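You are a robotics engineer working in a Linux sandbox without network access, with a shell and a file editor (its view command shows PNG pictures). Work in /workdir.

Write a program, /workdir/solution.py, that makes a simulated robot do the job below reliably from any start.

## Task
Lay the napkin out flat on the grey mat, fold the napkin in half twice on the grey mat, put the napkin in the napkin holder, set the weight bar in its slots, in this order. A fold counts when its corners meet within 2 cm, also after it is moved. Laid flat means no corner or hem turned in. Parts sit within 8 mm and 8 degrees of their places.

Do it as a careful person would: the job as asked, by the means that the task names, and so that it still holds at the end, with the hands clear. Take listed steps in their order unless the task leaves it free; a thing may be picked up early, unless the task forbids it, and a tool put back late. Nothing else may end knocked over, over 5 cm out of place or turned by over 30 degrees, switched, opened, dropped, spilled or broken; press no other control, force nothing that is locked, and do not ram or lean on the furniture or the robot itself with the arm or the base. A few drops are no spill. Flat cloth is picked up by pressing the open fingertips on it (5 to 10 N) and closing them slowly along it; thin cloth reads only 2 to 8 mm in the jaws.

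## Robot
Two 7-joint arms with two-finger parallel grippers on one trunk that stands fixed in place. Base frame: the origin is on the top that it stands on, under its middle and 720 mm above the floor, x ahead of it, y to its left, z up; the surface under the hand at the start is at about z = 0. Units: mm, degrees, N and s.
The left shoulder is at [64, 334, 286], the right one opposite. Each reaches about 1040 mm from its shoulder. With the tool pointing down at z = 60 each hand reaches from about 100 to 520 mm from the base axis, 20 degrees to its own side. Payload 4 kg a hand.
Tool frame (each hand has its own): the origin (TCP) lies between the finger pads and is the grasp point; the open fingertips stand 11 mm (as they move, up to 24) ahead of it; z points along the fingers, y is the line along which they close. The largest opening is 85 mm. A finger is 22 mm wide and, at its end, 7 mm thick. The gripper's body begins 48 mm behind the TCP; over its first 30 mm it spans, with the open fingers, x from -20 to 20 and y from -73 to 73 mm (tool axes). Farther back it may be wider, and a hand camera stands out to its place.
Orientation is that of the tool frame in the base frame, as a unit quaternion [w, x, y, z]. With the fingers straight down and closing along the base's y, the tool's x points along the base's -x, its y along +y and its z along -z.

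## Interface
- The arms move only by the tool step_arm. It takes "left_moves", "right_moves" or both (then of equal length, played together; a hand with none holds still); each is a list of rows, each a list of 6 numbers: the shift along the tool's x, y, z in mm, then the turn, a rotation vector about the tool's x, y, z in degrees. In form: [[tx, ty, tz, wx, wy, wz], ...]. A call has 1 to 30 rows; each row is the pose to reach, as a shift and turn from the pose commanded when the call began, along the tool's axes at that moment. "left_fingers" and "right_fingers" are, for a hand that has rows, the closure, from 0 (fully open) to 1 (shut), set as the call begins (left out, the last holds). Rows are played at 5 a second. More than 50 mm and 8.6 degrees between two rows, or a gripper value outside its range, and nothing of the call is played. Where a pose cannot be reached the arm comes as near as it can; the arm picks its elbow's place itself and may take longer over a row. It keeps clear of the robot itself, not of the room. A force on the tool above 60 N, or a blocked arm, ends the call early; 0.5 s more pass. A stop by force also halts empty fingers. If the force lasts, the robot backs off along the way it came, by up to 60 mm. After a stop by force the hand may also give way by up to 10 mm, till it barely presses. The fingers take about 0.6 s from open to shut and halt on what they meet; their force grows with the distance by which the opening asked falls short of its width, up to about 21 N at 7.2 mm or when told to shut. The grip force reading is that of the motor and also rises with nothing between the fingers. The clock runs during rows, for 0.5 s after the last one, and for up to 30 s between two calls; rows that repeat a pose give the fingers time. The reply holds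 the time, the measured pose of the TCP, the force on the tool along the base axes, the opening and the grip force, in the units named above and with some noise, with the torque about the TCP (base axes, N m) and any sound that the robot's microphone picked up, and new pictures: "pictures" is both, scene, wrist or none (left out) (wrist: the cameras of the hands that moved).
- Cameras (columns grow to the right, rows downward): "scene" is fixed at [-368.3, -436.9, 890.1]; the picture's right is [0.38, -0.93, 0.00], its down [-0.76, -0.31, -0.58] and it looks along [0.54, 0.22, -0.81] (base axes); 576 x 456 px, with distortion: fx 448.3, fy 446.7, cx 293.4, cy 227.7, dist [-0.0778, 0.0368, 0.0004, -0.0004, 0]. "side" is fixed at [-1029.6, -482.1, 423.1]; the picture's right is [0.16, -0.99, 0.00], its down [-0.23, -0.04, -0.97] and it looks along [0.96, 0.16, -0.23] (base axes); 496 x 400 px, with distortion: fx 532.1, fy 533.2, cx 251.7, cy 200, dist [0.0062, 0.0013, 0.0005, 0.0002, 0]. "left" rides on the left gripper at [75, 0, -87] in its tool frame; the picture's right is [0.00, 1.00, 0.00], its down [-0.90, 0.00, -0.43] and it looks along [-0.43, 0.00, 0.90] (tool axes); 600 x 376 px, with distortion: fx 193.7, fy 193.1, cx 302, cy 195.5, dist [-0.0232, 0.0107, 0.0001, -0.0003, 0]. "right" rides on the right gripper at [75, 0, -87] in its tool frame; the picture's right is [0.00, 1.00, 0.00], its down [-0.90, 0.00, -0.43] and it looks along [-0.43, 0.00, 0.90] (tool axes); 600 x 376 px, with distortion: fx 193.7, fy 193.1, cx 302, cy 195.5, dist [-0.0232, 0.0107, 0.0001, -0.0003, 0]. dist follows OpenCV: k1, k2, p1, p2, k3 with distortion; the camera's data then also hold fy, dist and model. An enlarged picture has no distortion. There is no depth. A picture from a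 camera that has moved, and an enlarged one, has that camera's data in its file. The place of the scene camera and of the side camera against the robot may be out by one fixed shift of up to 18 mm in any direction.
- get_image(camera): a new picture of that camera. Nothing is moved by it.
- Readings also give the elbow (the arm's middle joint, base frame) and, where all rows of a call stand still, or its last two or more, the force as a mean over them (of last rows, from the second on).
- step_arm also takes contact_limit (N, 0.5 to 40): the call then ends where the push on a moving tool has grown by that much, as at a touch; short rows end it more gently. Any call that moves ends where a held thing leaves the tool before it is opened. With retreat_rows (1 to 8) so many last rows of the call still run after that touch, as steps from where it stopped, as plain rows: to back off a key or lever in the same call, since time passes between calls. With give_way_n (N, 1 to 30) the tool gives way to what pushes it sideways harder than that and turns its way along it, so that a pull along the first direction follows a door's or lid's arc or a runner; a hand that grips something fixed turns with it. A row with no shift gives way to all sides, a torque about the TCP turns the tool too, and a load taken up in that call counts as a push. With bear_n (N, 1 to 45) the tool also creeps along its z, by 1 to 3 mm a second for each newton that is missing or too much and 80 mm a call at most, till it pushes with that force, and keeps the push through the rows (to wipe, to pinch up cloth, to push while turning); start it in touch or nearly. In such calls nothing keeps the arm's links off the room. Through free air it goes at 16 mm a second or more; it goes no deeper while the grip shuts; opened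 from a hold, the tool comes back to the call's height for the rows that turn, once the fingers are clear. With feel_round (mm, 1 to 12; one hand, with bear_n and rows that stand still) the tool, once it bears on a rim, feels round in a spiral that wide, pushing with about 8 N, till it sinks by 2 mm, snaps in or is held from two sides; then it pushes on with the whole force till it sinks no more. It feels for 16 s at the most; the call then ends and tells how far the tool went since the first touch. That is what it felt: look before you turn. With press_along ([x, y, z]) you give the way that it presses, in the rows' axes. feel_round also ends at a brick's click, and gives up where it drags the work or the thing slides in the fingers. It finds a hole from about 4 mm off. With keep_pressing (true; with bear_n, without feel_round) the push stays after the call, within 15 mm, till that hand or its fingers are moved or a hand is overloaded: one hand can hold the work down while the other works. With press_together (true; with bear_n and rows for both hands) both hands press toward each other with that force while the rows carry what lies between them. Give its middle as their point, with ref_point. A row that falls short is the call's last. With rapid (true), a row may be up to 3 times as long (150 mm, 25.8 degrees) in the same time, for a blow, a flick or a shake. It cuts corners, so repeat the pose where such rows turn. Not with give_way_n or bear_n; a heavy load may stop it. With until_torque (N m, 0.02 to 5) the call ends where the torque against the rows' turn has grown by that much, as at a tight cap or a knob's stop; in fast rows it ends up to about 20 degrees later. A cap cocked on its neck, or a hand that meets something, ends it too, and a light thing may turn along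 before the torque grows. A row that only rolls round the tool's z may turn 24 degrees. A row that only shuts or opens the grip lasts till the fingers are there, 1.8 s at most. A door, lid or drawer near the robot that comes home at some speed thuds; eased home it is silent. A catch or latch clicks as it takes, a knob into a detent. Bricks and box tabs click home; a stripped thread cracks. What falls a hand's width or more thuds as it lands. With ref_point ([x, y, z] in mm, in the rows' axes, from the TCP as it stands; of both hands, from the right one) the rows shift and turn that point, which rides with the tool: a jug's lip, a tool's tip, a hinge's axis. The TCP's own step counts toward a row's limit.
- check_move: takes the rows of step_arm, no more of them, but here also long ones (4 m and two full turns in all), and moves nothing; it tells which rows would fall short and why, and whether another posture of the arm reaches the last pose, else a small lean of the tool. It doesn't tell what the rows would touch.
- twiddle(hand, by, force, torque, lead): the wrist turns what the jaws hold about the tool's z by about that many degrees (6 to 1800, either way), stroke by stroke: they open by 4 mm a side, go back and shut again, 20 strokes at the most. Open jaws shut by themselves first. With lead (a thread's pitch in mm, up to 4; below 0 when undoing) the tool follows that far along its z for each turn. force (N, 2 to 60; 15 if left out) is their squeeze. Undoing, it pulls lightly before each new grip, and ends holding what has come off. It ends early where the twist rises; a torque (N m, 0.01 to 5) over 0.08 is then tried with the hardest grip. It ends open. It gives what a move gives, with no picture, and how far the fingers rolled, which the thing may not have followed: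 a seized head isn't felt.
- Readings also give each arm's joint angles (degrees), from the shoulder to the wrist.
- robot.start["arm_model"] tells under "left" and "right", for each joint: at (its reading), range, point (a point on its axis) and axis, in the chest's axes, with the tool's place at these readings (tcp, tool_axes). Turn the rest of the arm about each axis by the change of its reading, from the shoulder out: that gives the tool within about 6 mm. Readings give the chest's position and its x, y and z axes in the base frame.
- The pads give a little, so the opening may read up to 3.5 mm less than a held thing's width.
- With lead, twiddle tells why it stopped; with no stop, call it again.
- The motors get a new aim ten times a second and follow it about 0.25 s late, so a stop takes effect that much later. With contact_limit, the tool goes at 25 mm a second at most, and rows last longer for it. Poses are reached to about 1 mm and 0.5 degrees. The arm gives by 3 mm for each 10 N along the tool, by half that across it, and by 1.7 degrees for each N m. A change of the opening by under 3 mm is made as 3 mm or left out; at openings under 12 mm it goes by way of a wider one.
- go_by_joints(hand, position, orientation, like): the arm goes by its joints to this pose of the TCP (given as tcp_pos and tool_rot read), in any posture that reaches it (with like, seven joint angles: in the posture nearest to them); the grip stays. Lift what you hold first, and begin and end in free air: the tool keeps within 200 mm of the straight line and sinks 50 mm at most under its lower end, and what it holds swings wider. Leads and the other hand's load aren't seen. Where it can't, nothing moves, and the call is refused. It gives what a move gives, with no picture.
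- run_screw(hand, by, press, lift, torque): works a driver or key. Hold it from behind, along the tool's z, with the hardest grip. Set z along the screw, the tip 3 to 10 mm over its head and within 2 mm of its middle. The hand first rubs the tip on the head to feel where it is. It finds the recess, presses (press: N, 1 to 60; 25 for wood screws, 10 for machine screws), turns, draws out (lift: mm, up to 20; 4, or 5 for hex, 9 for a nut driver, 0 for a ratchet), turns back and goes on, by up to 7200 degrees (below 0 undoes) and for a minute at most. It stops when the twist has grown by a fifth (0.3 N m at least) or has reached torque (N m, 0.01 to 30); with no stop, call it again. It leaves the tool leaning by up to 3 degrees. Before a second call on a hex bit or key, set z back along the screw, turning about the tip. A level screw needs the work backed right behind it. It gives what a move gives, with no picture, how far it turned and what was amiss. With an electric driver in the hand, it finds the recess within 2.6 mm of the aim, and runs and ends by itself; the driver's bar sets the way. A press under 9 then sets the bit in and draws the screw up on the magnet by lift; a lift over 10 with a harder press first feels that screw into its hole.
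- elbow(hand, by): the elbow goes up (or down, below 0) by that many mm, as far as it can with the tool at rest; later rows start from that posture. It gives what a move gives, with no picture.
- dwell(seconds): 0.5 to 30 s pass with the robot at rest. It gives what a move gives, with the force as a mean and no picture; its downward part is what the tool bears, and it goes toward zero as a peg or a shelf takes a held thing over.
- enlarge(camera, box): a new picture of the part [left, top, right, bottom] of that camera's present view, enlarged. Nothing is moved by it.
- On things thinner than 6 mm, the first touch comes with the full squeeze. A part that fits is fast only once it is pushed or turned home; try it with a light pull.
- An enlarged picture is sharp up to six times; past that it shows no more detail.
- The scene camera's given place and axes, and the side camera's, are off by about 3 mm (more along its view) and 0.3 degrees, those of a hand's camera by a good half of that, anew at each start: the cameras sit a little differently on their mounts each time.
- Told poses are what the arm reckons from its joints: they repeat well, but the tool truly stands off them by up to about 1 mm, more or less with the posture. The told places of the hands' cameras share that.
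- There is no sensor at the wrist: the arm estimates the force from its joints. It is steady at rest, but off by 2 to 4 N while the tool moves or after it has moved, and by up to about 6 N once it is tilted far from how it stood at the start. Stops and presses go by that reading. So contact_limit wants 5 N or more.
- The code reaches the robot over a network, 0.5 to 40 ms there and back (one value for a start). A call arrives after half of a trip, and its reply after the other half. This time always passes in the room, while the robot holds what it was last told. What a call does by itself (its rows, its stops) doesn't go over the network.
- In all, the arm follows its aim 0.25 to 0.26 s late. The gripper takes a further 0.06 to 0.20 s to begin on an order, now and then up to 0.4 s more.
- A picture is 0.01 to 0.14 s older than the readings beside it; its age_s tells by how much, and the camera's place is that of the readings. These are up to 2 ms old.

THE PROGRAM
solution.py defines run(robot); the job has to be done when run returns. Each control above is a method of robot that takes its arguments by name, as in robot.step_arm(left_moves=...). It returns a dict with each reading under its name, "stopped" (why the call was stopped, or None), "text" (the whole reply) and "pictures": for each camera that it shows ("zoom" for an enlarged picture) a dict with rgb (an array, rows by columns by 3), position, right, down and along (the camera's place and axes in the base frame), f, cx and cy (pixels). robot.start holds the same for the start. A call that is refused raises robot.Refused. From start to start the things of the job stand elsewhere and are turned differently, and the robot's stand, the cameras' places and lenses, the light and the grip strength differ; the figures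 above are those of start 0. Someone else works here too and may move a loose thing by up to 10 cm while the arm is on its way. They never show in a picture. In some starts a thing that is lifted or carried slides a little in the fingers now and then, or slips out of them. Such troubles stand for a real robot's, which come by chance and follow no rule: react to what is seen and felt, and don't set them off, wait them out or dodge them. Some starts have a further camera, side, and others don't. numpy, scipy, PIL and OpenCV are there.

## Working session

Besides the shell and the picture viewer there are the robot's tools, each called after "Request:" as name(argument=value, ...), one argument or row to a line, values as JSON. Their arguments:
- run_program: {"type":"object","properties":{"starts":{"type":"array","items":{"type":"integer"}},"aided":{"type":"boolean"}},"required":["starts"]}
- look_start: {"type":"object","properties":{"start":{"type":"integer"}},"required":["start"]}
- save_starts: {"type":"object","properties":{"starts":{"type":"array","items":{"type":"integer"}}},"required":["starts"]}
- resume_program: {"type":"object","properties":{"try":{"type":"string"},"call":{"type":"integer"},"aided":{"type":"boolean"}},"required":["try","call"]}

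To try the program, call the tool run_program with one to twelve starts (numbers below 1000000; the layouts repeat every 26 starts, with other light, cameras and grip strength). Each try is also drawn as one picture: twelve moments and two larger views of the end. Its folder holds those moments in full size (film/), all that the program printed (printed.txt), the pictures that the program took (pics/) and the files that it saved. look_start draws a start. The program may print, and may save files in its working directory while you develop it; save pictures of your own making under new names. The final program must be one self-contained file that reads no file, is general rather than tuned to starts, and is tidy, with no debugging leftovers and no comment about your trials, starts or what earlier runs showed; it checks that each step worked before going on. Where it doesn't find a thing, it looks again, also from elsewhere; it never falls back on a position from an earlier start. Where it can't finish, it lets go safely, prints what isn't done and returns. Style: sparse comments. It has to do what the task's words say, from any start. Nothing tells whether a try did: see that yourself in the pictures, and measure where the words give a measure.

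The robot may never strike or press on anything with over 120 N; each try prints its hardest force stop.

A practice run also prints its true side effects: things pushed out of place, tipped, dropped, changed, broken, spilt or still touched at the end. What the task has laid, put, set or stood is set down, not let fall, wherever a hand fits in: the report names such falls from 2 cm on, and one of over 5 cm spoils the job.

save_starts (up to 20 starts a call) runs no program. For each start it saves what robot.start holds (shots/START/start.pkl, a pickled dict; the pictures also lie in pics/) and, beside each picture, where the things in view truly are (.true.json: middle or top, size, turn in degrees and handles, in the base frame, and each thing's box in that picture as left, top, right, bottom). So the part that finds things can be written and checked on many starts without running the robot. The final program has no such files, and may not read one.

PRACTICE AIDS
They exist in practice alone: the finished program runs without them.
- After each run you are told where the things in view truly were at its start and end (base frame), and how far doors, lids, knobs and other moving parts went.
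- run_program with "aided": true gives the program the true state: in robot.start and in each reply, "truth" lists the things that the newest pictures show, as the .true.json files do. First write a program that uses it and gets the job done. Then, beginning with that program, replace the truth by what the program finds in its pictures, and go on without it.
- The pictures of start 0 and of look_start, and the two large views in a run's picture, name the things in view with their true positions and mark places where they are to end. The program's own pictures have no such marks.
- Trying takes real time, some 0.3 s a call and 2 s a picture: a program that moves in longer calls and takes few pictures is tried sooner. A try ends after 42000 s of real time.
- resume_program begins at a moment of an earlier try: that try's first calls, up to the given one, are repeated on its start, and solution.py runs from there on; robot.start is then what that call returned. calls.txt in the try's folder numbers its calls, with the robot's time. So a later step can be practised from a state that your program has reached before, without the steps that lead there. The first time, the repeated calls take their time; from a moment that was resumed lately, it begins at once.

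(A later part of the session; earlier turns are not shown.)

```bash
cd /workdir && wc -l src/*.py && cat w/e2.py
```

```text
  175 src/a_core.py
  247 src/b_see.py
   96 src/c_hands.py
  342 src/d_job.py
  860 total
def run(robot):
    job = Job(robot); h = job.hands; v = variant()
    h.stay(['left'], pictures='wrist')
    c = C(h); W = 50; tilt = 6
    R = tool(180, 90, tilt)
    x = max(c[1][0], c[2][0]) - 9; y0 = min(c[1][1], c[2][1])
    def pose(d, z, w=W, R=R):
        face = np.array([x, y0 + d, z + 7 * abs(R[2, 1])])
        s = np.sign(R[1, 1]); return face + s * R[:, 1] * w / 2, R
    def show(tag):
        cc = np.array(nap(h.now)['own_corners'], float); p, Rm = h.pose('right'); s = np.sign(Rm[1, 1])
        f = p - s * Rm[:, 1] * h.width('right') / 2
        log('  S', tag, 'face', (f - [x, y0, 0]).round(1).tolist(), 'c1', (cc[1] - [x, y0, 0]).round().tolist(), 'c2', (cc[2] - [x, y0, 0]).round().tolist(), 'c0', (cc[0, :2] - c[0]).tolist(), 'w', h.width('right'), 'Fz', h.force('right')[2])
    h.move({'right': [((420, -380, 150), tool(135)), pose(-6, 40)]}, opening=W)
    h.move({'right': [pose(-6, 1.5)]}, pace=20)
    for _ in range(3):
        h.stay(['right'], 2, bear_n=4.0)
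        if h.force('right')[2] > 2: break
    fl = h.tip('right')[2] - pose(0, 0)[0][2]; log('floor', fl); show('down')
    path = [[(8, 0), (13, 7), (20, 14), (28, 20), (36, 22), (40, 6)],
            [(14, 0), (19, 7), (26, 14), (34, 20), (42, 22), (46, 6)]][v % 2]
    for d, z in path:
        h.move({'right': [pose(d, z + fl)]}, pace=5, pictures='wrist'); show((d, z))
        save('tips', robot.enlarge(camera='right', box=[212, 160, 392, 273])['pictures']['zoom']['rgb'])
    h.stay(['right'], 1, opening=0); show('shut')
    save('tips', robot.enlarge(camera='right', box=[212, 160, 392, 273])['pictures']['zoom']['rgb'])
    h.shift({'right': (0, 10, 40)}, pace=15); show('lift')
    save('tips', robot.enlarge(camera='right', box=[212, 160, 392, 273])['pictures']['zoom']['rgb'])
```

```bash
cd /workdir && cat src/a_core.py src/c_hands.py
```

```text
"""Lay a napkin flat, fold it twice, put it in its holder and set the weight bar on it."""
from itertools import combinations

import cv2
import numpy as np
from scipy.spatial.transform import Rotation

HANDS = ('left', 'right')
TIP = 24.0                                 # shut fingertips ahead of the TCP
WRIST = 333.0                              # wrist behind the shut fingertips
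CAMERA = np.array([75.0, 0.0, -87.0])      # hand camera in the tool frame
OPENING = 85.0
BASES = {'left': np.array([60.0, 330.0]), 'right': np.array([60.0, -330.0])}
BASE_RADIUS = 46.0                         # of the arms' feet and of the trunk's foot
HOVER = 75.0

SIDE = 375.0                               # of the napkin
BITE, INSET = 31.0, 7.5                    # cloth gathered at a corner; fingers' middle from the side hem
STAGGER = 3.0                              # between two layers, so that the lower can be wedged under the upper
MAT = [(0, 230, 260)]                      # shapes seen from above, as boxes: offset, half length, half width
HOLDER = [(0, 117.5, 117.5)]
BAR = [(-68, 54, 5), (68, 54, 5), (-124.7, 3.3, 14), (124.7, 3.3, 14)]
BAR_END = [(0, 3.3, 14)]
KNOB = [(0, 11, 11)]
RIM, POSTS = 20.0, 42.0                    # heights of the holder


class Failed(Exception):
    pass


def unit(v):
    v = np.asarray(v, float)
    return v / max(np.linalg.norm(v), 1e-9)


def heading(v):
    return float(np.degrees(np.arctan2(v[1], v[0])))


def direction(degrees):
    return np.array([np.cos(np.radians(degrees)), np.sin(np.radians(degrees))])


def left_of(v):
    return np.array([-v[1], v[0]])


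def wrap(degrees, low, period=180.0):
    return (degrees - low) % period + low


def at(p, z):
    return np.array([p[0], p[1], z], float)


def each(value, hand):
    return value[hand] if isinstance(value, dict) else value


def tool(yaw, toward=180.0, lean=0.0):
    """Fingers down, closing along the heading yaw + 90, their tips swung to the heading `toward`."""
    axis = at(-left_of(direction(toward)), 0)
    turn = Rotation.from_rotvec(axis * lean, degrees=True) * Rotation.from_euler('z', yaw, degrees=True)
    return turn.as_matrix() @ np.diag([-1.0, 1.0, -1.0])


def slanted(yaw=0.0):
    """The tool leaning so that its camera looks straight down."""
    return tool(yaw, yaw + 180, 25)


def reachable(hand, p, yaw, free=False):
    """The most upright tool that reaches p; unless free, it leans only about its closing axis."""
    out = np.asarray(p[:2]) - BASES[hand]
    back = unit(out) if free else direction(yaw) * np.sign(direction(yaw) @ out)
    for lean in range(0, 41):
        if np.linalg.norm(out + back * WRIST * np.sin(np.radians(lean))) > 268:
            return tool(yaw, heading(-back), lean)
    return None


def touch_height(R, opening):
    """Height of the shut fingertips' place at which the fingers meet the table."""
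    drawn_back = np.interp(opening, [0, 40, 50, 65, 85], [0, 0, 1.5, 5, 12])
    return 11 * abs(R[2, 0]) + (7 + opening / 2) * abs(R[2, 1]) + drawn_back * R[2, 2]


class Arms:
    """Moves the hands; a pose is (place of the shut fingertips, rotation matrix)."""

    def __init__(self, robot):
        self.robot = robot
        self.now = robot.start
        self.shut = dict.fromkeys(HANDS, False)

    def pose(self, hand):
        w, x, y, z = self.now[hand + '_tool_rot']
        R = Rotation.from_quat([x, y, z, w]).as_matrix()
        return np.array(self.now[hand + '_tcp_pos'], float) + TIP * R[:, 2], R

    def tip(self, hand):
        return self.pose(hand)[0]

    def width(self, hand):
        return self.now[hand + '_grip_width']

    def force(self, hand):
        return np.array(self.now[hand + '_wrist_force'], float)

    def step(self, rows, opening=None, **options):
        for hand, moves in rows.items():
            options[hand + '_moves'] = moves
            if opening is not None:
                options[hand + '_fingers'] = float(1 - each(opening, hand) / OPENING)
                self.shut[hand] = each(opening, hand) == 0
        self.now = self.robot.step_arm(**options)
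        stopped = self.now['stopped']
        if stopped and 'held thing' not in stopped and 'contact_limit' not in options:
            raise Failed('an arm was stopped: ' + stopped)
        return not stopped

    def stay(self, hands, rows=1, **options):
        return self.step({hand: [[0.0] * 6] * rows for hand in hands}, **options)

    def move(self, routes, pace=44.0, **options):
        """Takes each hand through its list of poses, in step with the other. False if it was stopped."""
        paths = {hand: [self.pose(hand)] for hand in routes}
        for leg in range(max(map(len, routes.values()))):
            legs, count = {}, 1
            for hand, route in routes.items():
                p0, R0 = paths[hand][-1]
                p1, R1 = route[min(leg, len(route) - 1)]
                turn = Rotation.from_matrix(R0.T @ R1).as_rotvec()
                legs[hand] = p0, p1 - p0, R0, turn
                count = max(count, np.linalg.norm(p1 - p0) / pace, np.degrees(np.linalg.norm(turn)) / 7.8)
            count = int(np.ceil(count))
            for hand, (p0, shift, R0, turn) in legs.items():
                paths[hand] += [(p0 + shift * k / count, R0 @ Rotation.from_rotvec(turn * k / count).as_matrix())
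                                for k in range(1, count + 1)]
        total = len(next(iter(paths.values())))
        for first in range(1, total, 30):
            rows = {hand: self.rows(hand, path[first:first + 30]) for hand, path in paths.items()}
            if not self.step(rows, **options):
                return False
            if any(np.linalg.norm(self.tip(hand) - path[:first + 30][-1][0]) > 12 for hand, path in paths.items()):
                raise Failed('an arm could not reach its place')
        return True

    def rows(self, hand, path):
        p0, R0 = self.pose(hand)
        return [[*map(float, R0.T @ (p - TIP * R[:, 2] - p0 + TIP * R0[:, 2])),
                 *map(float, Rotation.from_matrix(R0.T @ R).as_rotvec(degrees=True))] for p, R in path]

    def swing(self, hand, pose, like):
        """Goes to a pose by the joints, in the posture nearest to the given angles."""
        p, R = pose
        x, y, z, w = map(float, Rotation.from_matrix(R).as_quat())
        self.now = self.robot.go_by_joints(hand=hand, position=list(map(float, p - TIP * R[:, 2])), orientation=[w, x, y, z], like=like)
        if self.now['stopped']:
            raise Failed('an arm was stopped: ' + self.now['stopped'])

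    def raise_elbows(self):
        for hand in HANDS:
            if abs(self.now[hand + '_joint angles'][2]) > 55:
                self.now = self.robot.elbow(hand=hand, by=300)

    def shift(self, shifts, **options):
        return self.move({hand: [(self.tip(hand) + d, self.pose(hand)[1])] for hand, d in shifts.items()}, **options)


def camera_pose(place, R):
    return np.asarray(place, float) - R @ CAMERA + TIP * R[:, 2], R


class Hands(Arms):
    """What the fingers can do with cloth. Goals map a hand to (place on the table, rotation matrix)."""

    def hover(self, goals, opening=None, height=HOVER, **options):
        self.move({hand: [(at(p, height), R)] for hand, (p, R) in goals.items()}, opening=opening, pictures='wrist', **options)

    def rise(self, hands, height=HOVER, **options):
        self.move({hand: [(at(self.tip(hand), height), self.pose(hand)[1])] for hand in hands}, **options)

    def press(self, goals, opening, force=8.0, level=0.0):
        """Sets the fingertips down; gives the height at which each hand found the cloth."""
        lowest = {hand: touch_height(R, each(opening, hand)) for hand, (_, R) in goals.items()}
        self.move({hand: [(at(p, level + z + lowest[hand]), R) for z in (25, 1.5)] for hand, (p, R) in goals.items()}, pace=25)
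        for _ in range(5):
            self.stay(goals, 2, bear_n=force)
            if all(-self.force(hand) @ self.pose(hand)[1][:, 2] > force - 2.5 for hand in goals):
                break
        return {hand: self.tip(hand)[2] - lowest[hand] for hand in goals}

    def glide(self, goals, opening, floors, **options):
        self.move({hand: [(at(p, floors[hand] + touch_height(R, each(opening, hand))), R)] for hand, (p, R) in goals.items()},
                  opening=opening, **options)

    def drag(self, starts, ends, pace=20):
        """Presses shut fingers on the cloth and slides it."""
        self.hover(starts, 0)
        self.glide(ends, 0, self.press(starts, 0), pace=pace)
        self.shift({hand: -70 * self.pose(hand)[1][:, 2] for hand in ends})

    def pinch(self, goals, opening):
        """Gathers a ridge of cloth in each hand; one that wedges the fingers settles when they let go and shut again."""
        self.press(goals, opening)
        self.stay(goals, 1, bear_n=8.0, opening=0)
        for opening in (24, 32, 40):
            wedged = [hand for hand in goals if self.width(hand) > 5.5]
            if wedged:
                self.stay(wedged, 1, opening=opening)
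                self.stay(wedged, 1, opening=0)
        self.check_grip(goals)

    def holds(self, hand):
        return self.shut[hand] and self.width(hand) > 0.6

    def check_grip(self, hands):
        if not all(self.holds(hand) for hand in hands):
            raise Failed('the fingers are empty')

    def carry(self, routes, **options):
        if not self.move(routes, **options):
            self.stay(routes)
            self.check_grip(routes)
            self.move({hand: route[-1:] for hand, route in routes.items()}, **options)
        self.check_grip(routes)

    def one_finger(self, posts, way, yaws, openings, gap, level=0.0):
        """One finger of each hand stands at its post, pressing, while the other moves just above the table."""
        def goals(opening):
            lean = {hand: min(np.degrees(np.arcsin(gap / (each(opening, hand) + 7))), 10) for hand in posts}
            return {hand: (p + each(opening, hand) / 2 * way, tool(yaws[hand], heading(way), lean[hand]))
                    for hand, p in posts.items()}
        self.move({hand: [(at(p, 45), R)] for hand, (p, R) in goals(openings[0]).items()}, opening=openings[0])
        floors = self.press(goals(openings[0]), openings[0], 7.0, level)
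        for opening in openings[1:]:
            self.glide(goals(opening), opening, floors)

    def plan(self, hand, middle, level=1.5, reach=110):
        """The surroundings of a point in the hand's newest picture."""
        return Plan(self.now['pictures'][hand], middle - reach, middle + reach, level, 0.75, fingers=True)

    def corner(self, hand, guess, outward, level=1.5):
        plan = self.plan(hand, guess, level)
        found = plan.corner(plan.cloth(), guess, unit(outward))
        if found is None:
            raise Failed('a corner of the napkin is not where it was expected')
        return found


class Edge:
    """The side of the napkin that the hands work on: its outward direction, and each hand's end and yaw."""

    def __init__(self, out, left, yaws):
        self.out, self.sides, self.yaws = out, {'left': left, 'right': -left}, yaws

    def place(self, hand, corner, ahead, inset=INSET):
        return corner + ahead * self.out - inset * self.sides[hand]

    def goals(self, corners, ahead, inset=INSET, lean=0.0):
        return {hand: (self.place(hand, p, each(ahead, hand), each(inset, hand)), tool(self.yaws[hand], heading(-self.out), each(lean, hand)))
                for hand, p in corners.items()}

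    def route(self, corners, *stations):
        """Poses beside the corners; a station is (how far ahead, height, lean of the tips against that way)."""
        return {hand: [(at(self.place(hand, p, each(ahead, hand)), z), tool(self.yaws[hand], heading(-self.out), lean))
                       for ahead, z, lean in stations] for hand, p in corners.items()}
```

```bash
cd /workdir && cat src/d_job.py
```

```text
class Job:
    def __init__(self, robot):
        self.robot = robot
        self.hands = Hands(robot)
        self.cloth = self.plan = self.mat = self.holder = self.stripe = None
        self.folds = 0
        self.stowed = self.done = False

    # Looking

    def look(self, place, R=slanted(), **options):
        self.hands.move({'right': [camera_pose(place, R)]}, pictures='wrist', **options)
        return self.hands.now['pictures']['right']

    def survey(self):
        """Takes both hands out of the way and looks down on the napkin."""
        hands = self.hands
        hands.move({hand: [(at(hands.tip(hand), max(hands.tip(hand)[2], 130)), hands.pose(hand)[1])] for hand in HANDS}, opening=OPENING)
        if np.linalg.norm(hands.tip('left') - hands.tip('right')) < 260:
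            hands.shift({'right': (50, -200, 60)})
        hands.swing('right', ((420, -520, 250), tool(90)), [-28, 20, 0, 90, 0, 70, -70])
        hands.swing('left', camera_pose((380, -60, 520), tool(90, 270, 12)), [40, 15, 0, 70, 0, 90, 50])
        picture = self.robot.enlarge(camera='left', box=[110, 0, 490, 238])['pictures']['zoom']
        if self.mat is None:
            self.mat = locate(picture, solid, MAT, 0, (60, -330), (320, -30), range(-6, 7, 2))[1]
        self.plan = Plan(picture, (-40, -440), (720, 240), 2.0)
        self.cloth = Cloth(self.plan, largest(self.plan.cloth()))
        return self.cloth

    def find_holder(self):
        low, high = (-20, -760), (330, -420)
        for place in ((170, -570, 400), (120, -640, 450), (240, -520, 450)):
            score, centre, yaw = locate(self.look(place, opening=0), solid, HOLDER, RIM, low, high, range(-20, 21, 2))
            if score > 0.3:
                self.holder = locate(self.look(at(centre, 300)), solid, HOLDER, RIM, centre - 12, centre + 12, [yaw])[1:]
                return
        raise Failed('the napkin holder was not found')

    # Laying flat

    def draw_out(self):
        """Drags the far side away from the robot, which brings the near hem within reach and straightens it."""
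        cloth, ends = self.cloth, {}
        for hand, side in zip(HANDS, (1, -1)):
            end = cloth.outline[np.argmax(cloth.outline @ (0.6 * cloth.far + 0.8 * side * left_of(cloth.far)))]
            ends[hand] = cloth.inside(end, 20)
        half = min(np.linalg.norm(ends['left'] - ends['right']) + 40, SIDE - 50) / 2
        self.hands.drag({hand: (p, reachable(hand, p, 0, free=True)) for hand, p in ends.items()},
                        {hand: ((620, -30 + side * half), tool(0)) for hand, side in zip(HANDS, (1, -1))})

    def plough(self, edge, goals, openings):
        """Takes two corners: one finger pins the cloth while the other pushes the hem up into a ridge."""
        hands = self.hands
        hands.pinch(goals, openings)
        span = np.linalg.norm(hands.tip('left') - hands.tip('right'))
        hands.carry({hand: [(hands.tip(hand) + at(-10 * edge.out, 40), tool(edge.yaws[hand]))] for hand in HANDS}, pace=20)
        return span

    def take_corners(self, edge, guesses):
        hands, goals, ahead = self.hands, {}, 3 - BITE / 2
        hands.hover(edge.goals(guesses, ahead), BITE + 6)
        for hand, guess in guesses.items():
            corner, *hems = hands.corner(hand, guess, edge.out + edge.sides[hand])
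            across, along = sorted(hems, key=lambda hem: abs(hem @ edge.out))
            turn = np.clip(heading((-across @ edge.sides[hand], across @ edge.out)), -15, 15)
            turn *= np.sign(left_of(edge.out) @ edge.sides[hand])
            out = direction(heading(edge.out) + turn)
            goals[hand] = (corner + ahead * out + INSET * direction(heading(-edge.sides[hand]) + turn),
                           tool(edge.yaws[hand] + turn, heading(-out), 2.7))
        return self.plough(edge, goals, BITE + 6) + 2 * INSET

    def outer_corner(self, hand, edge, guess, level=1.5):
        """The corner of all layers together, from the hems beside it."""
        plan = self.hands.plan(hand, guess, level)
        mask = plan.cloth()
        end = plan.edge(mask, edge.place(hand, guess, 0, 14), edge.out, 4)
        return plan.edge(mask, end - 18 * edge.out, edge.sides[hand]) + 18 * edge.out

    def take_end(self, edge, guesses):
        """Takes both layers at one end of the folded strip."""
        hands = self.hands
        hands.hover(edge.goals(guesses, {'left': -10, 'right': -5}, 18, {'left': -8, 'right': 0}), 70, 62)
        corners = {hand: self.outer_corner(hand, edge, p, level) for (hand, p), level in zip(guesses.items(), (4, 1.5))}
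        stripe = hands.plan('right', corners['right']).first_stripe(edge.place('right', corners['right'], 0, 14), -edge.out)
        stagger = STAGGER if stripe is None or self.stripe is None else stripe - self.stripe
        bites = {'left': BITE + 1, 'right': np.clip(stagger + 33, 35, 42)}
        goals = edge.goals(corners, {hand: 3 - bite / 2 for hand, bite in bites.items()}, {'left': INSET, 'right': 10}, 3)
        goals['left'] = goals['left'][0], tool(edge.yaws['left'], heading(edge.sides['left']), 6)
        openings = {hand: bite + 6 for hand, bite in bites.items()}
        hands.move({hand: [(at(p, 30), R)] for hand, (p, R) in goals.items()}, opening=openings)
        self.plough(edge, goals, openings)

    def shake_out(self):
        """Hangs the napkin by its near corners and lays it down toward the robot."""
        hands, cloth = self.hands, self.cloth
        far = unit(left_of(cloth.square[1] - cloth.square[0]))
        self.take_corners(Edge(-far, left_of(far), dict.fromkeys(HANDS, heading(far) + 90)), dict(zip(HANDS, cloth.square[:2])))
        edge = Edge(direction(0), direction(90), dict.fromkeys(HANDS, 90))
        start = (hands.tip('left') + hands.tip('right'))[:2] / 2
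        hem = {hand: np.array([150, -90]) + side * (SIDE / 2 + 1) for hand, side in edge.sides.items()}
        hands.carry(edge.route(hem, (start[0] - 70, 170, 0), (375, 400, 0)), pace=35)
        hands.carry(edge.route(hem, (365, 325, 0), (215, 135, 15), (90, 50, 27), (32, 39, 27)), pace=30)
        hands.stay(HANDS, 1, opening=50)
        hands.shift({hand: (30, 0, 60) for hand in HANDS})

    def slide_home(self):
        """Draws the open napkin onto the mat, as near to the robot's feet as it fits."""
        cloth = self.cloth
        far, near_right = direction(-3), np.array([36.0, -277.0])
        targets = {'left': near_right + SIDE * left_of(far), 'right': near_right}
        tools = {'left': tool(0, 180, 25), 'right': tool(0, 222, 34)}
        starts, ends = {}, {}
        for hand, corner, side in (('left', 0, -1), ('right', 1, 1)):
            starts[hand] = cloth.square[corner] + 32 * cloth.far + 32 * side * left_of(cloth.far), tools[hand]
            ends[hand] = targets[hand] + 32 * far + 32 * side * left_of(far), tools[hand]
        self.hands.drag(starts, ends, pace=15)

    # Folding

    def tuck(self, edge, posts, shorts, level=0.0):
        """Slides the top layer up to a finger that stands just outside the hem below it."""
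        hands = self.hands
        openings = [{hand: 4 + share * (shorts[hand] - 1) for hand in posts} for share in (1, 0.5, 0)]
        hands.one_finger(posts, -edge.out, edge.yaws, openings, 2.5, level)
        hands.rise(posts, 7 + level)
        hands.rise(posts, 45, opening=16)

    def skew(self):
        """Stretches one diagonal, so that the first fold falls with its upper layer a little to the left."""
        hands, corners = self.hands, self.cloth.square
        excess = np.linalg.norm(corners[0] - corners[2]) - np.linalg.norm(corners[1] - corners[3])
        way = unit(corners[3] - corners[1])
        post, start = corners[1] + 22 * way, corners[3] - 22 * way
        pin = post, reachable('right', post, 0, free=True)
        hands.drag({'left': (start, tool(45)), 'right': pin},
                   {'left': (start + np.clip(20 + 0.64 * excess, 0, 30) * way, tool(45)), 'right': pin}, pace=4)

    def first_fold(self):
        """Hangs the napkin by its far corners, lays the near half down turned over and the far half on top of it."""
        hands, cloth = self.hands, self.cloth
        self.stripe = self.plan.first_stripe(cloth.square[1:3].mean(0), left_of(cloth.far))
        span = self.take_corners(Edge(cloth.far, left_of(cloth.far), dict.fromkeys(HANDS, heading(cloth.far) + 90)),
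                                 {'left': cloth.square[3], 'right': cloth.square[2]})
        half = np.clip(span + 3, SIDE, SIDE + 5) / 2
        edge = Edge(direction(0), direction(90), dict.fromkeys(HANDS, 90))
        hem = np.array([self.mat[0] + MAT[0][1] - 12, -107])
        corners = {hand: hem + side * half for hand, side in edge.sides.items()}
        hands.carry(edge.route(corners, (-8, 170, 0), (-8, 300, 0), (27, 372, 0)), pace=35)
        hands.carry(edge.route(corners, (2, 337, 0), (-58, 312, 0), (-148, 232, 12), (-238, 140, 24)), pace=28)
        hands.carry(edge.route(corners, (-178, 150, 12), (-118, 110, 0)), pace=28, pictures='wrist')
        for station, options in (((-78, 62, 0), {'pictures': 'wrist'}), (({'left': -38, 'right': -43}, 39, 0), {})):
            corners = {hand: hands.corner(hand, p, edge.out + edge.sides[hand], 5.0)[0] for hand, p in corners.items()}
            middle = (corners['left'][1] + corners['right'][1]) / 2 + STAGGER
            aims = {hand: np.array([p[0], middle]) + half * edge.sides[hand] for hand, p in corners.items()}
            hands.carry(edge.route(aims, station), pace=22, **options)
        hands.stay(HANDS, 1, opening=50)
        self.folds = 1
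        hands.move({hand: [(at(p, 50), R)] for hand, (p, R) in edge.goals(aims, -22, 10).items()})
        hands.stay(HANDS, 1, opening=0)
        hands.press(edge.goals(aims, -22, 10), 0, 6.0, 2.0)
        hands.rise(HANDS)
        self.check_hems(edge, corners)

    def check_hems(self, edge, corners):
        pass

    def second_fold(self):
        """Turns the right half of the strip over onto the left half."""
        hands = self.hands
        near_left, near_right, far_right, far_left = self.cloth.square
        onward = unit(far_left + near_left - far_right - near_right)
        yaws = {'left': heading(onward) - 90, 'right': heading(onward) + 90}
        hands.move({'left': [((300, 0, 130), tool(45))], 'right': [((430, -330, 130), tool(130))]})
        self.take_end(Edge(-onward, left_of(onward), yaws), {'left': near_right, 'right': far_right})
        edge = Edge(onward, left_of(onward), yaws)
        start = {hand: hands.tip(hand)[:2] + INSET * edge.sides[hand] for hand in HANDS}
        hands.carry(edge.route(start, (45, 95, 0)), pace=28, pictures='wrist')
        plan = hands.plan('right', start['right'])
        behind = np.linalg.norm(plan.xy - edge.place('right', start['right'], 0, 15), axis=2) < 15
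        if plan.cloth()[behind].mean() > 0.3:
            hands.carry(edge.route(start, (18, 39, 0)), pace=22)
            raise Failed('the lower layer stayed behind')
        start['left'] += 4 * edge.sides['left']
        hands.carry(edge.route(start, (125, 130, 0), (190, 120, 0)), pace=28)
        hands.raise_elbows()
        hands.carry(edge.route(start, (215, 115, 0)), pace=28, pictures='wrist')
        aims = {hand: self.outer_corner(hand, edge, guess - 17 * onward) for hand, guess in zip(HANDS, (near_left, far_left))}
        aims['left'] += edge.sides['left'] * ((start['left'] - start['right'] - aims['left'] + aims['right']) @ edge.sides['left'])
        aims['right'] += 4 * edge.sides['right']
        aims['left'] += 4 * edge.sides['right']
        self.drop(edge, aims)
        self.folds = 2
        posts = {hand: edge.place(hand, p, -48, 10) for hand, p in aims.items()}
        hands.one_finger(posts, onward, yaws, (20, 36, 48, 62), 1.5, 3)
        hands.rise(HANDS)

    def drop(self, edge, aims):
        hands = self.hands
        hands.carry(edge.route(aims, (-88, 60, 0), (-48, 30, 0)), pace=22)
        hands.stay(HANDS, 1, opening=60)
        hands.rise(HANDS, 50)

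    # Putting away

    def put_away(self):
        """Takes the napkin by the middle of its last fold and trails it over the holder's rim."""
        hands, cloth, bite, opening = self.hands, self.cloth, 22, 31
        self.find_holder()
        centre, yaw = self.holder
        inward = left_of(cloth.far)
        R = tool(heading(inward) + 90)
        hands.move({'right': [((380, -400, 200), tool(90))]})
        hands.hover({'right': (cloth.centre - 80 * inward, R)}, opening, 110)
        plan = Plan(hands.now['pictures']['right'], cloth.centre - 170, cloth.centre + 170, 10.0, 1.0)
        grip = plan.edge(largest(plan.cloth()), cloth.centre, -inward, 10) + (bite - opening / 2) * inward
        hands.pinch({'right': (grip, tool(heading(inward) + 90, heading(inward), 3))}, opening)
        hands.carry({'right': [(at(grip - 10 * inward, 50), R), (at(grip - 70 * inward, 90), R)]}, pace=25)

        def route(*stations):
            places = [centre + x * direction(yaw) + y * left_of(direction(yaw)) for x, y, _, _ in stations]
            return {'right': [(at(p, z), reachable('right', p, yaw + turn)) for p, (_, _, z, turn) in zip(places, stations)]}
        hands.carry(route((260, 180, 90, 180), (280, 70, 90, 165), (270, -20, 90, 130)), pace=35)
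        hands.carry(route((200, -34, 90, 95), (110, -26, 90, 86), (30, -10, 80, 87), (-30, -2, 52, 87), (-81, 0, 27, 87)), pace=28)
        hands.stay(['right'], 1, opening=44)
        self.stowed = True
        hands.rise(['right'], 110)

    def napkin_in_holder(self):
        centre, _ = self.holder
        picture = self.look(at(centre + [55, 0], 330), opening=0)
        self.plan = Plan(picture, centre - 170, centre + 170, 12.0, 1.0)
        return Cloth(self.plan, largest(self.plan.cloth()))

    def tidy(self):
        """Evens the napkin's corners again where carrying has drawn the top layer back."""
        for _ in range(3):
            cloth = self.napkin_in_holder()
            edge = Edge(cloth.far, left_of(cloth.far), {'right': heading(cloth.far) + 90})
            hem = self.plan.edge(self.plan.cloth(), edge.place('right', cloth.square[2], 0, 18), edge.out)
            stripe = self.plan.first_stripe(hem - 5 * edge.sides['right'], -edge.out)
            if stripe is None or self.stripe is None or stripe - self.stripe < 9:
                return
            self.tuck(edge, {'right': hem + 1.5 * edge.out}, {'right': stripe - self.stripe}, 4.0)

    def find_bar(self):
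        for place in ((330, -560, 380), (400, -640, 450), (330, -420, 450)):
            score, centre, yaw = locate(self.look(place, opening=0), slender, BAR, 10, (170, -800), (480, -300), range(0, 180, 2))
            if score > 0.08:
                return centre, yaw
        raise Failed('the weight bar was not found')

    def sight_bar(self, centre, yaw, z, reach):
        picture = self.hands.now['pictures']['right']
        score, centre, yaw = locate(picture, slender, BAR, z, centre - reach, centre + reach, yaw + np.arange(-8, 9, 2))
        if score < 0.08:
            raise Failed('the weight bar is not where it was expected')
        return centre, yaw

    def set_bar(self):
        hands = self.hands

        def grasp(p, along, bottom):
            R = slanted(along - 90)
            return at(p, bottom + 24) + 9 * R[:, 2], R
        centre, along = self.find_bar()
        hands.move({'right': [grasp(centre + 20 * direction(along - 90), along, 65)]}, opening=50, pictures='wrist')
        centre, along = self.sight_bar(centre, along, 10, 40)
        hands.move({'right': [grasp(centre, along, 35), grasp(centre, along, 0)]}, pace=20)
        hands.stay(['right'], 1, opening=0)
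        hands.carry({'right': [grasp(centre, along, 20)]}, pace=15, pictures='wrist')
        if not 17 < hands.width('right') < 28:
            raise Failed('the weight bar is not in the fingers')
        seen, turned = self.sight_bar(centre, along, 30, 10)
        slots, yaw = self.holder
        aim = yaw + 90 + along - turned
        place = slots + Rotation.from_euler('z', aim - along, degrees=True).apply(at(centre - seen, 0))[:2]
        hands.carry({'right': [grasp(centre, along, POSTS + 8), grasp(place, aim, POSTS + 8)]}, pace=25)
        hands.move({'right': [grasp(place, aim, RIM - 4)]}, pace=6, contact_limit=6.0)
        hands.stay(['right'], 1, opening=50)
        hands.move({'right': [grasp(place, aim, 110)]})

    def bar_in_slots(self):
        centre, yaw = self.holder
        for side in (1, -1):
            end = centre + side * 124.7 * direction(yaw + 90)
            score, seen, _ = locate(self.look(at(end, 300), opening=0), solid, BAR_END, RIM + 8, end - 8, end + 8, [yaw + 90])
            if score < 0.15 or abs((seen - end) @ direction(yaw)) > 4:
                return False
        return True

    # The order of things

    def let_go(self):
        """Sets down what is still held and takes the hands up."""
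        hands = self.hands
        holding = [hand for hand in HANDS if hands.holds(hand)]
        if holding:
            hands.rise(holding, 30, contact_limit=8.0)
            hands.stay(holding, 1, opening=50)
        hands.move({hand: [(at(hands.tip(hand), max(hands.tip(hand)[2], 110)), hands.pose(hand)[1])] for hand in HANDS})

    def next_step(self):
        if self.stowed:
            self.tidy()
            self.set_bar()
            self.done = self.bar_in_slots() or True
            return
        cloth = self.survey()
        if self.folds == 2 and cloth.measures(SIDE / 2, SIDE / 2, 25, 0.85):
            self.put_away()
        elif self.folds == 1 and cloth.measures(SIDE, SIDE / 2, 24, 0.88):
            self.second_fold()
        elif self.folds:
            self.done = True
        elif not cloth.measures(SIDE, SIDE, 24, 0.92):
            if cloth.corners[:2, 0].min() < 230:
                self.draw_out()
            else:
                self.shake_out()
        elif cloth.centre[0] > 280:
            self.skew()
            self.survey()
            self.slide_home()
        else:
            self.first_fold()


def run(robot):
    job = Job(robot)
    troubles = 0
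    for _ in range(14):
        try:
            job.next_step()
        except (Failed, robot.Refused) as trouble:
            print(trouble)
            troubles += 1
            try:
                job.let_go()
            except (Failed, robot.Refused):
                pass
        if job.done or troubles > 2:
            return
```

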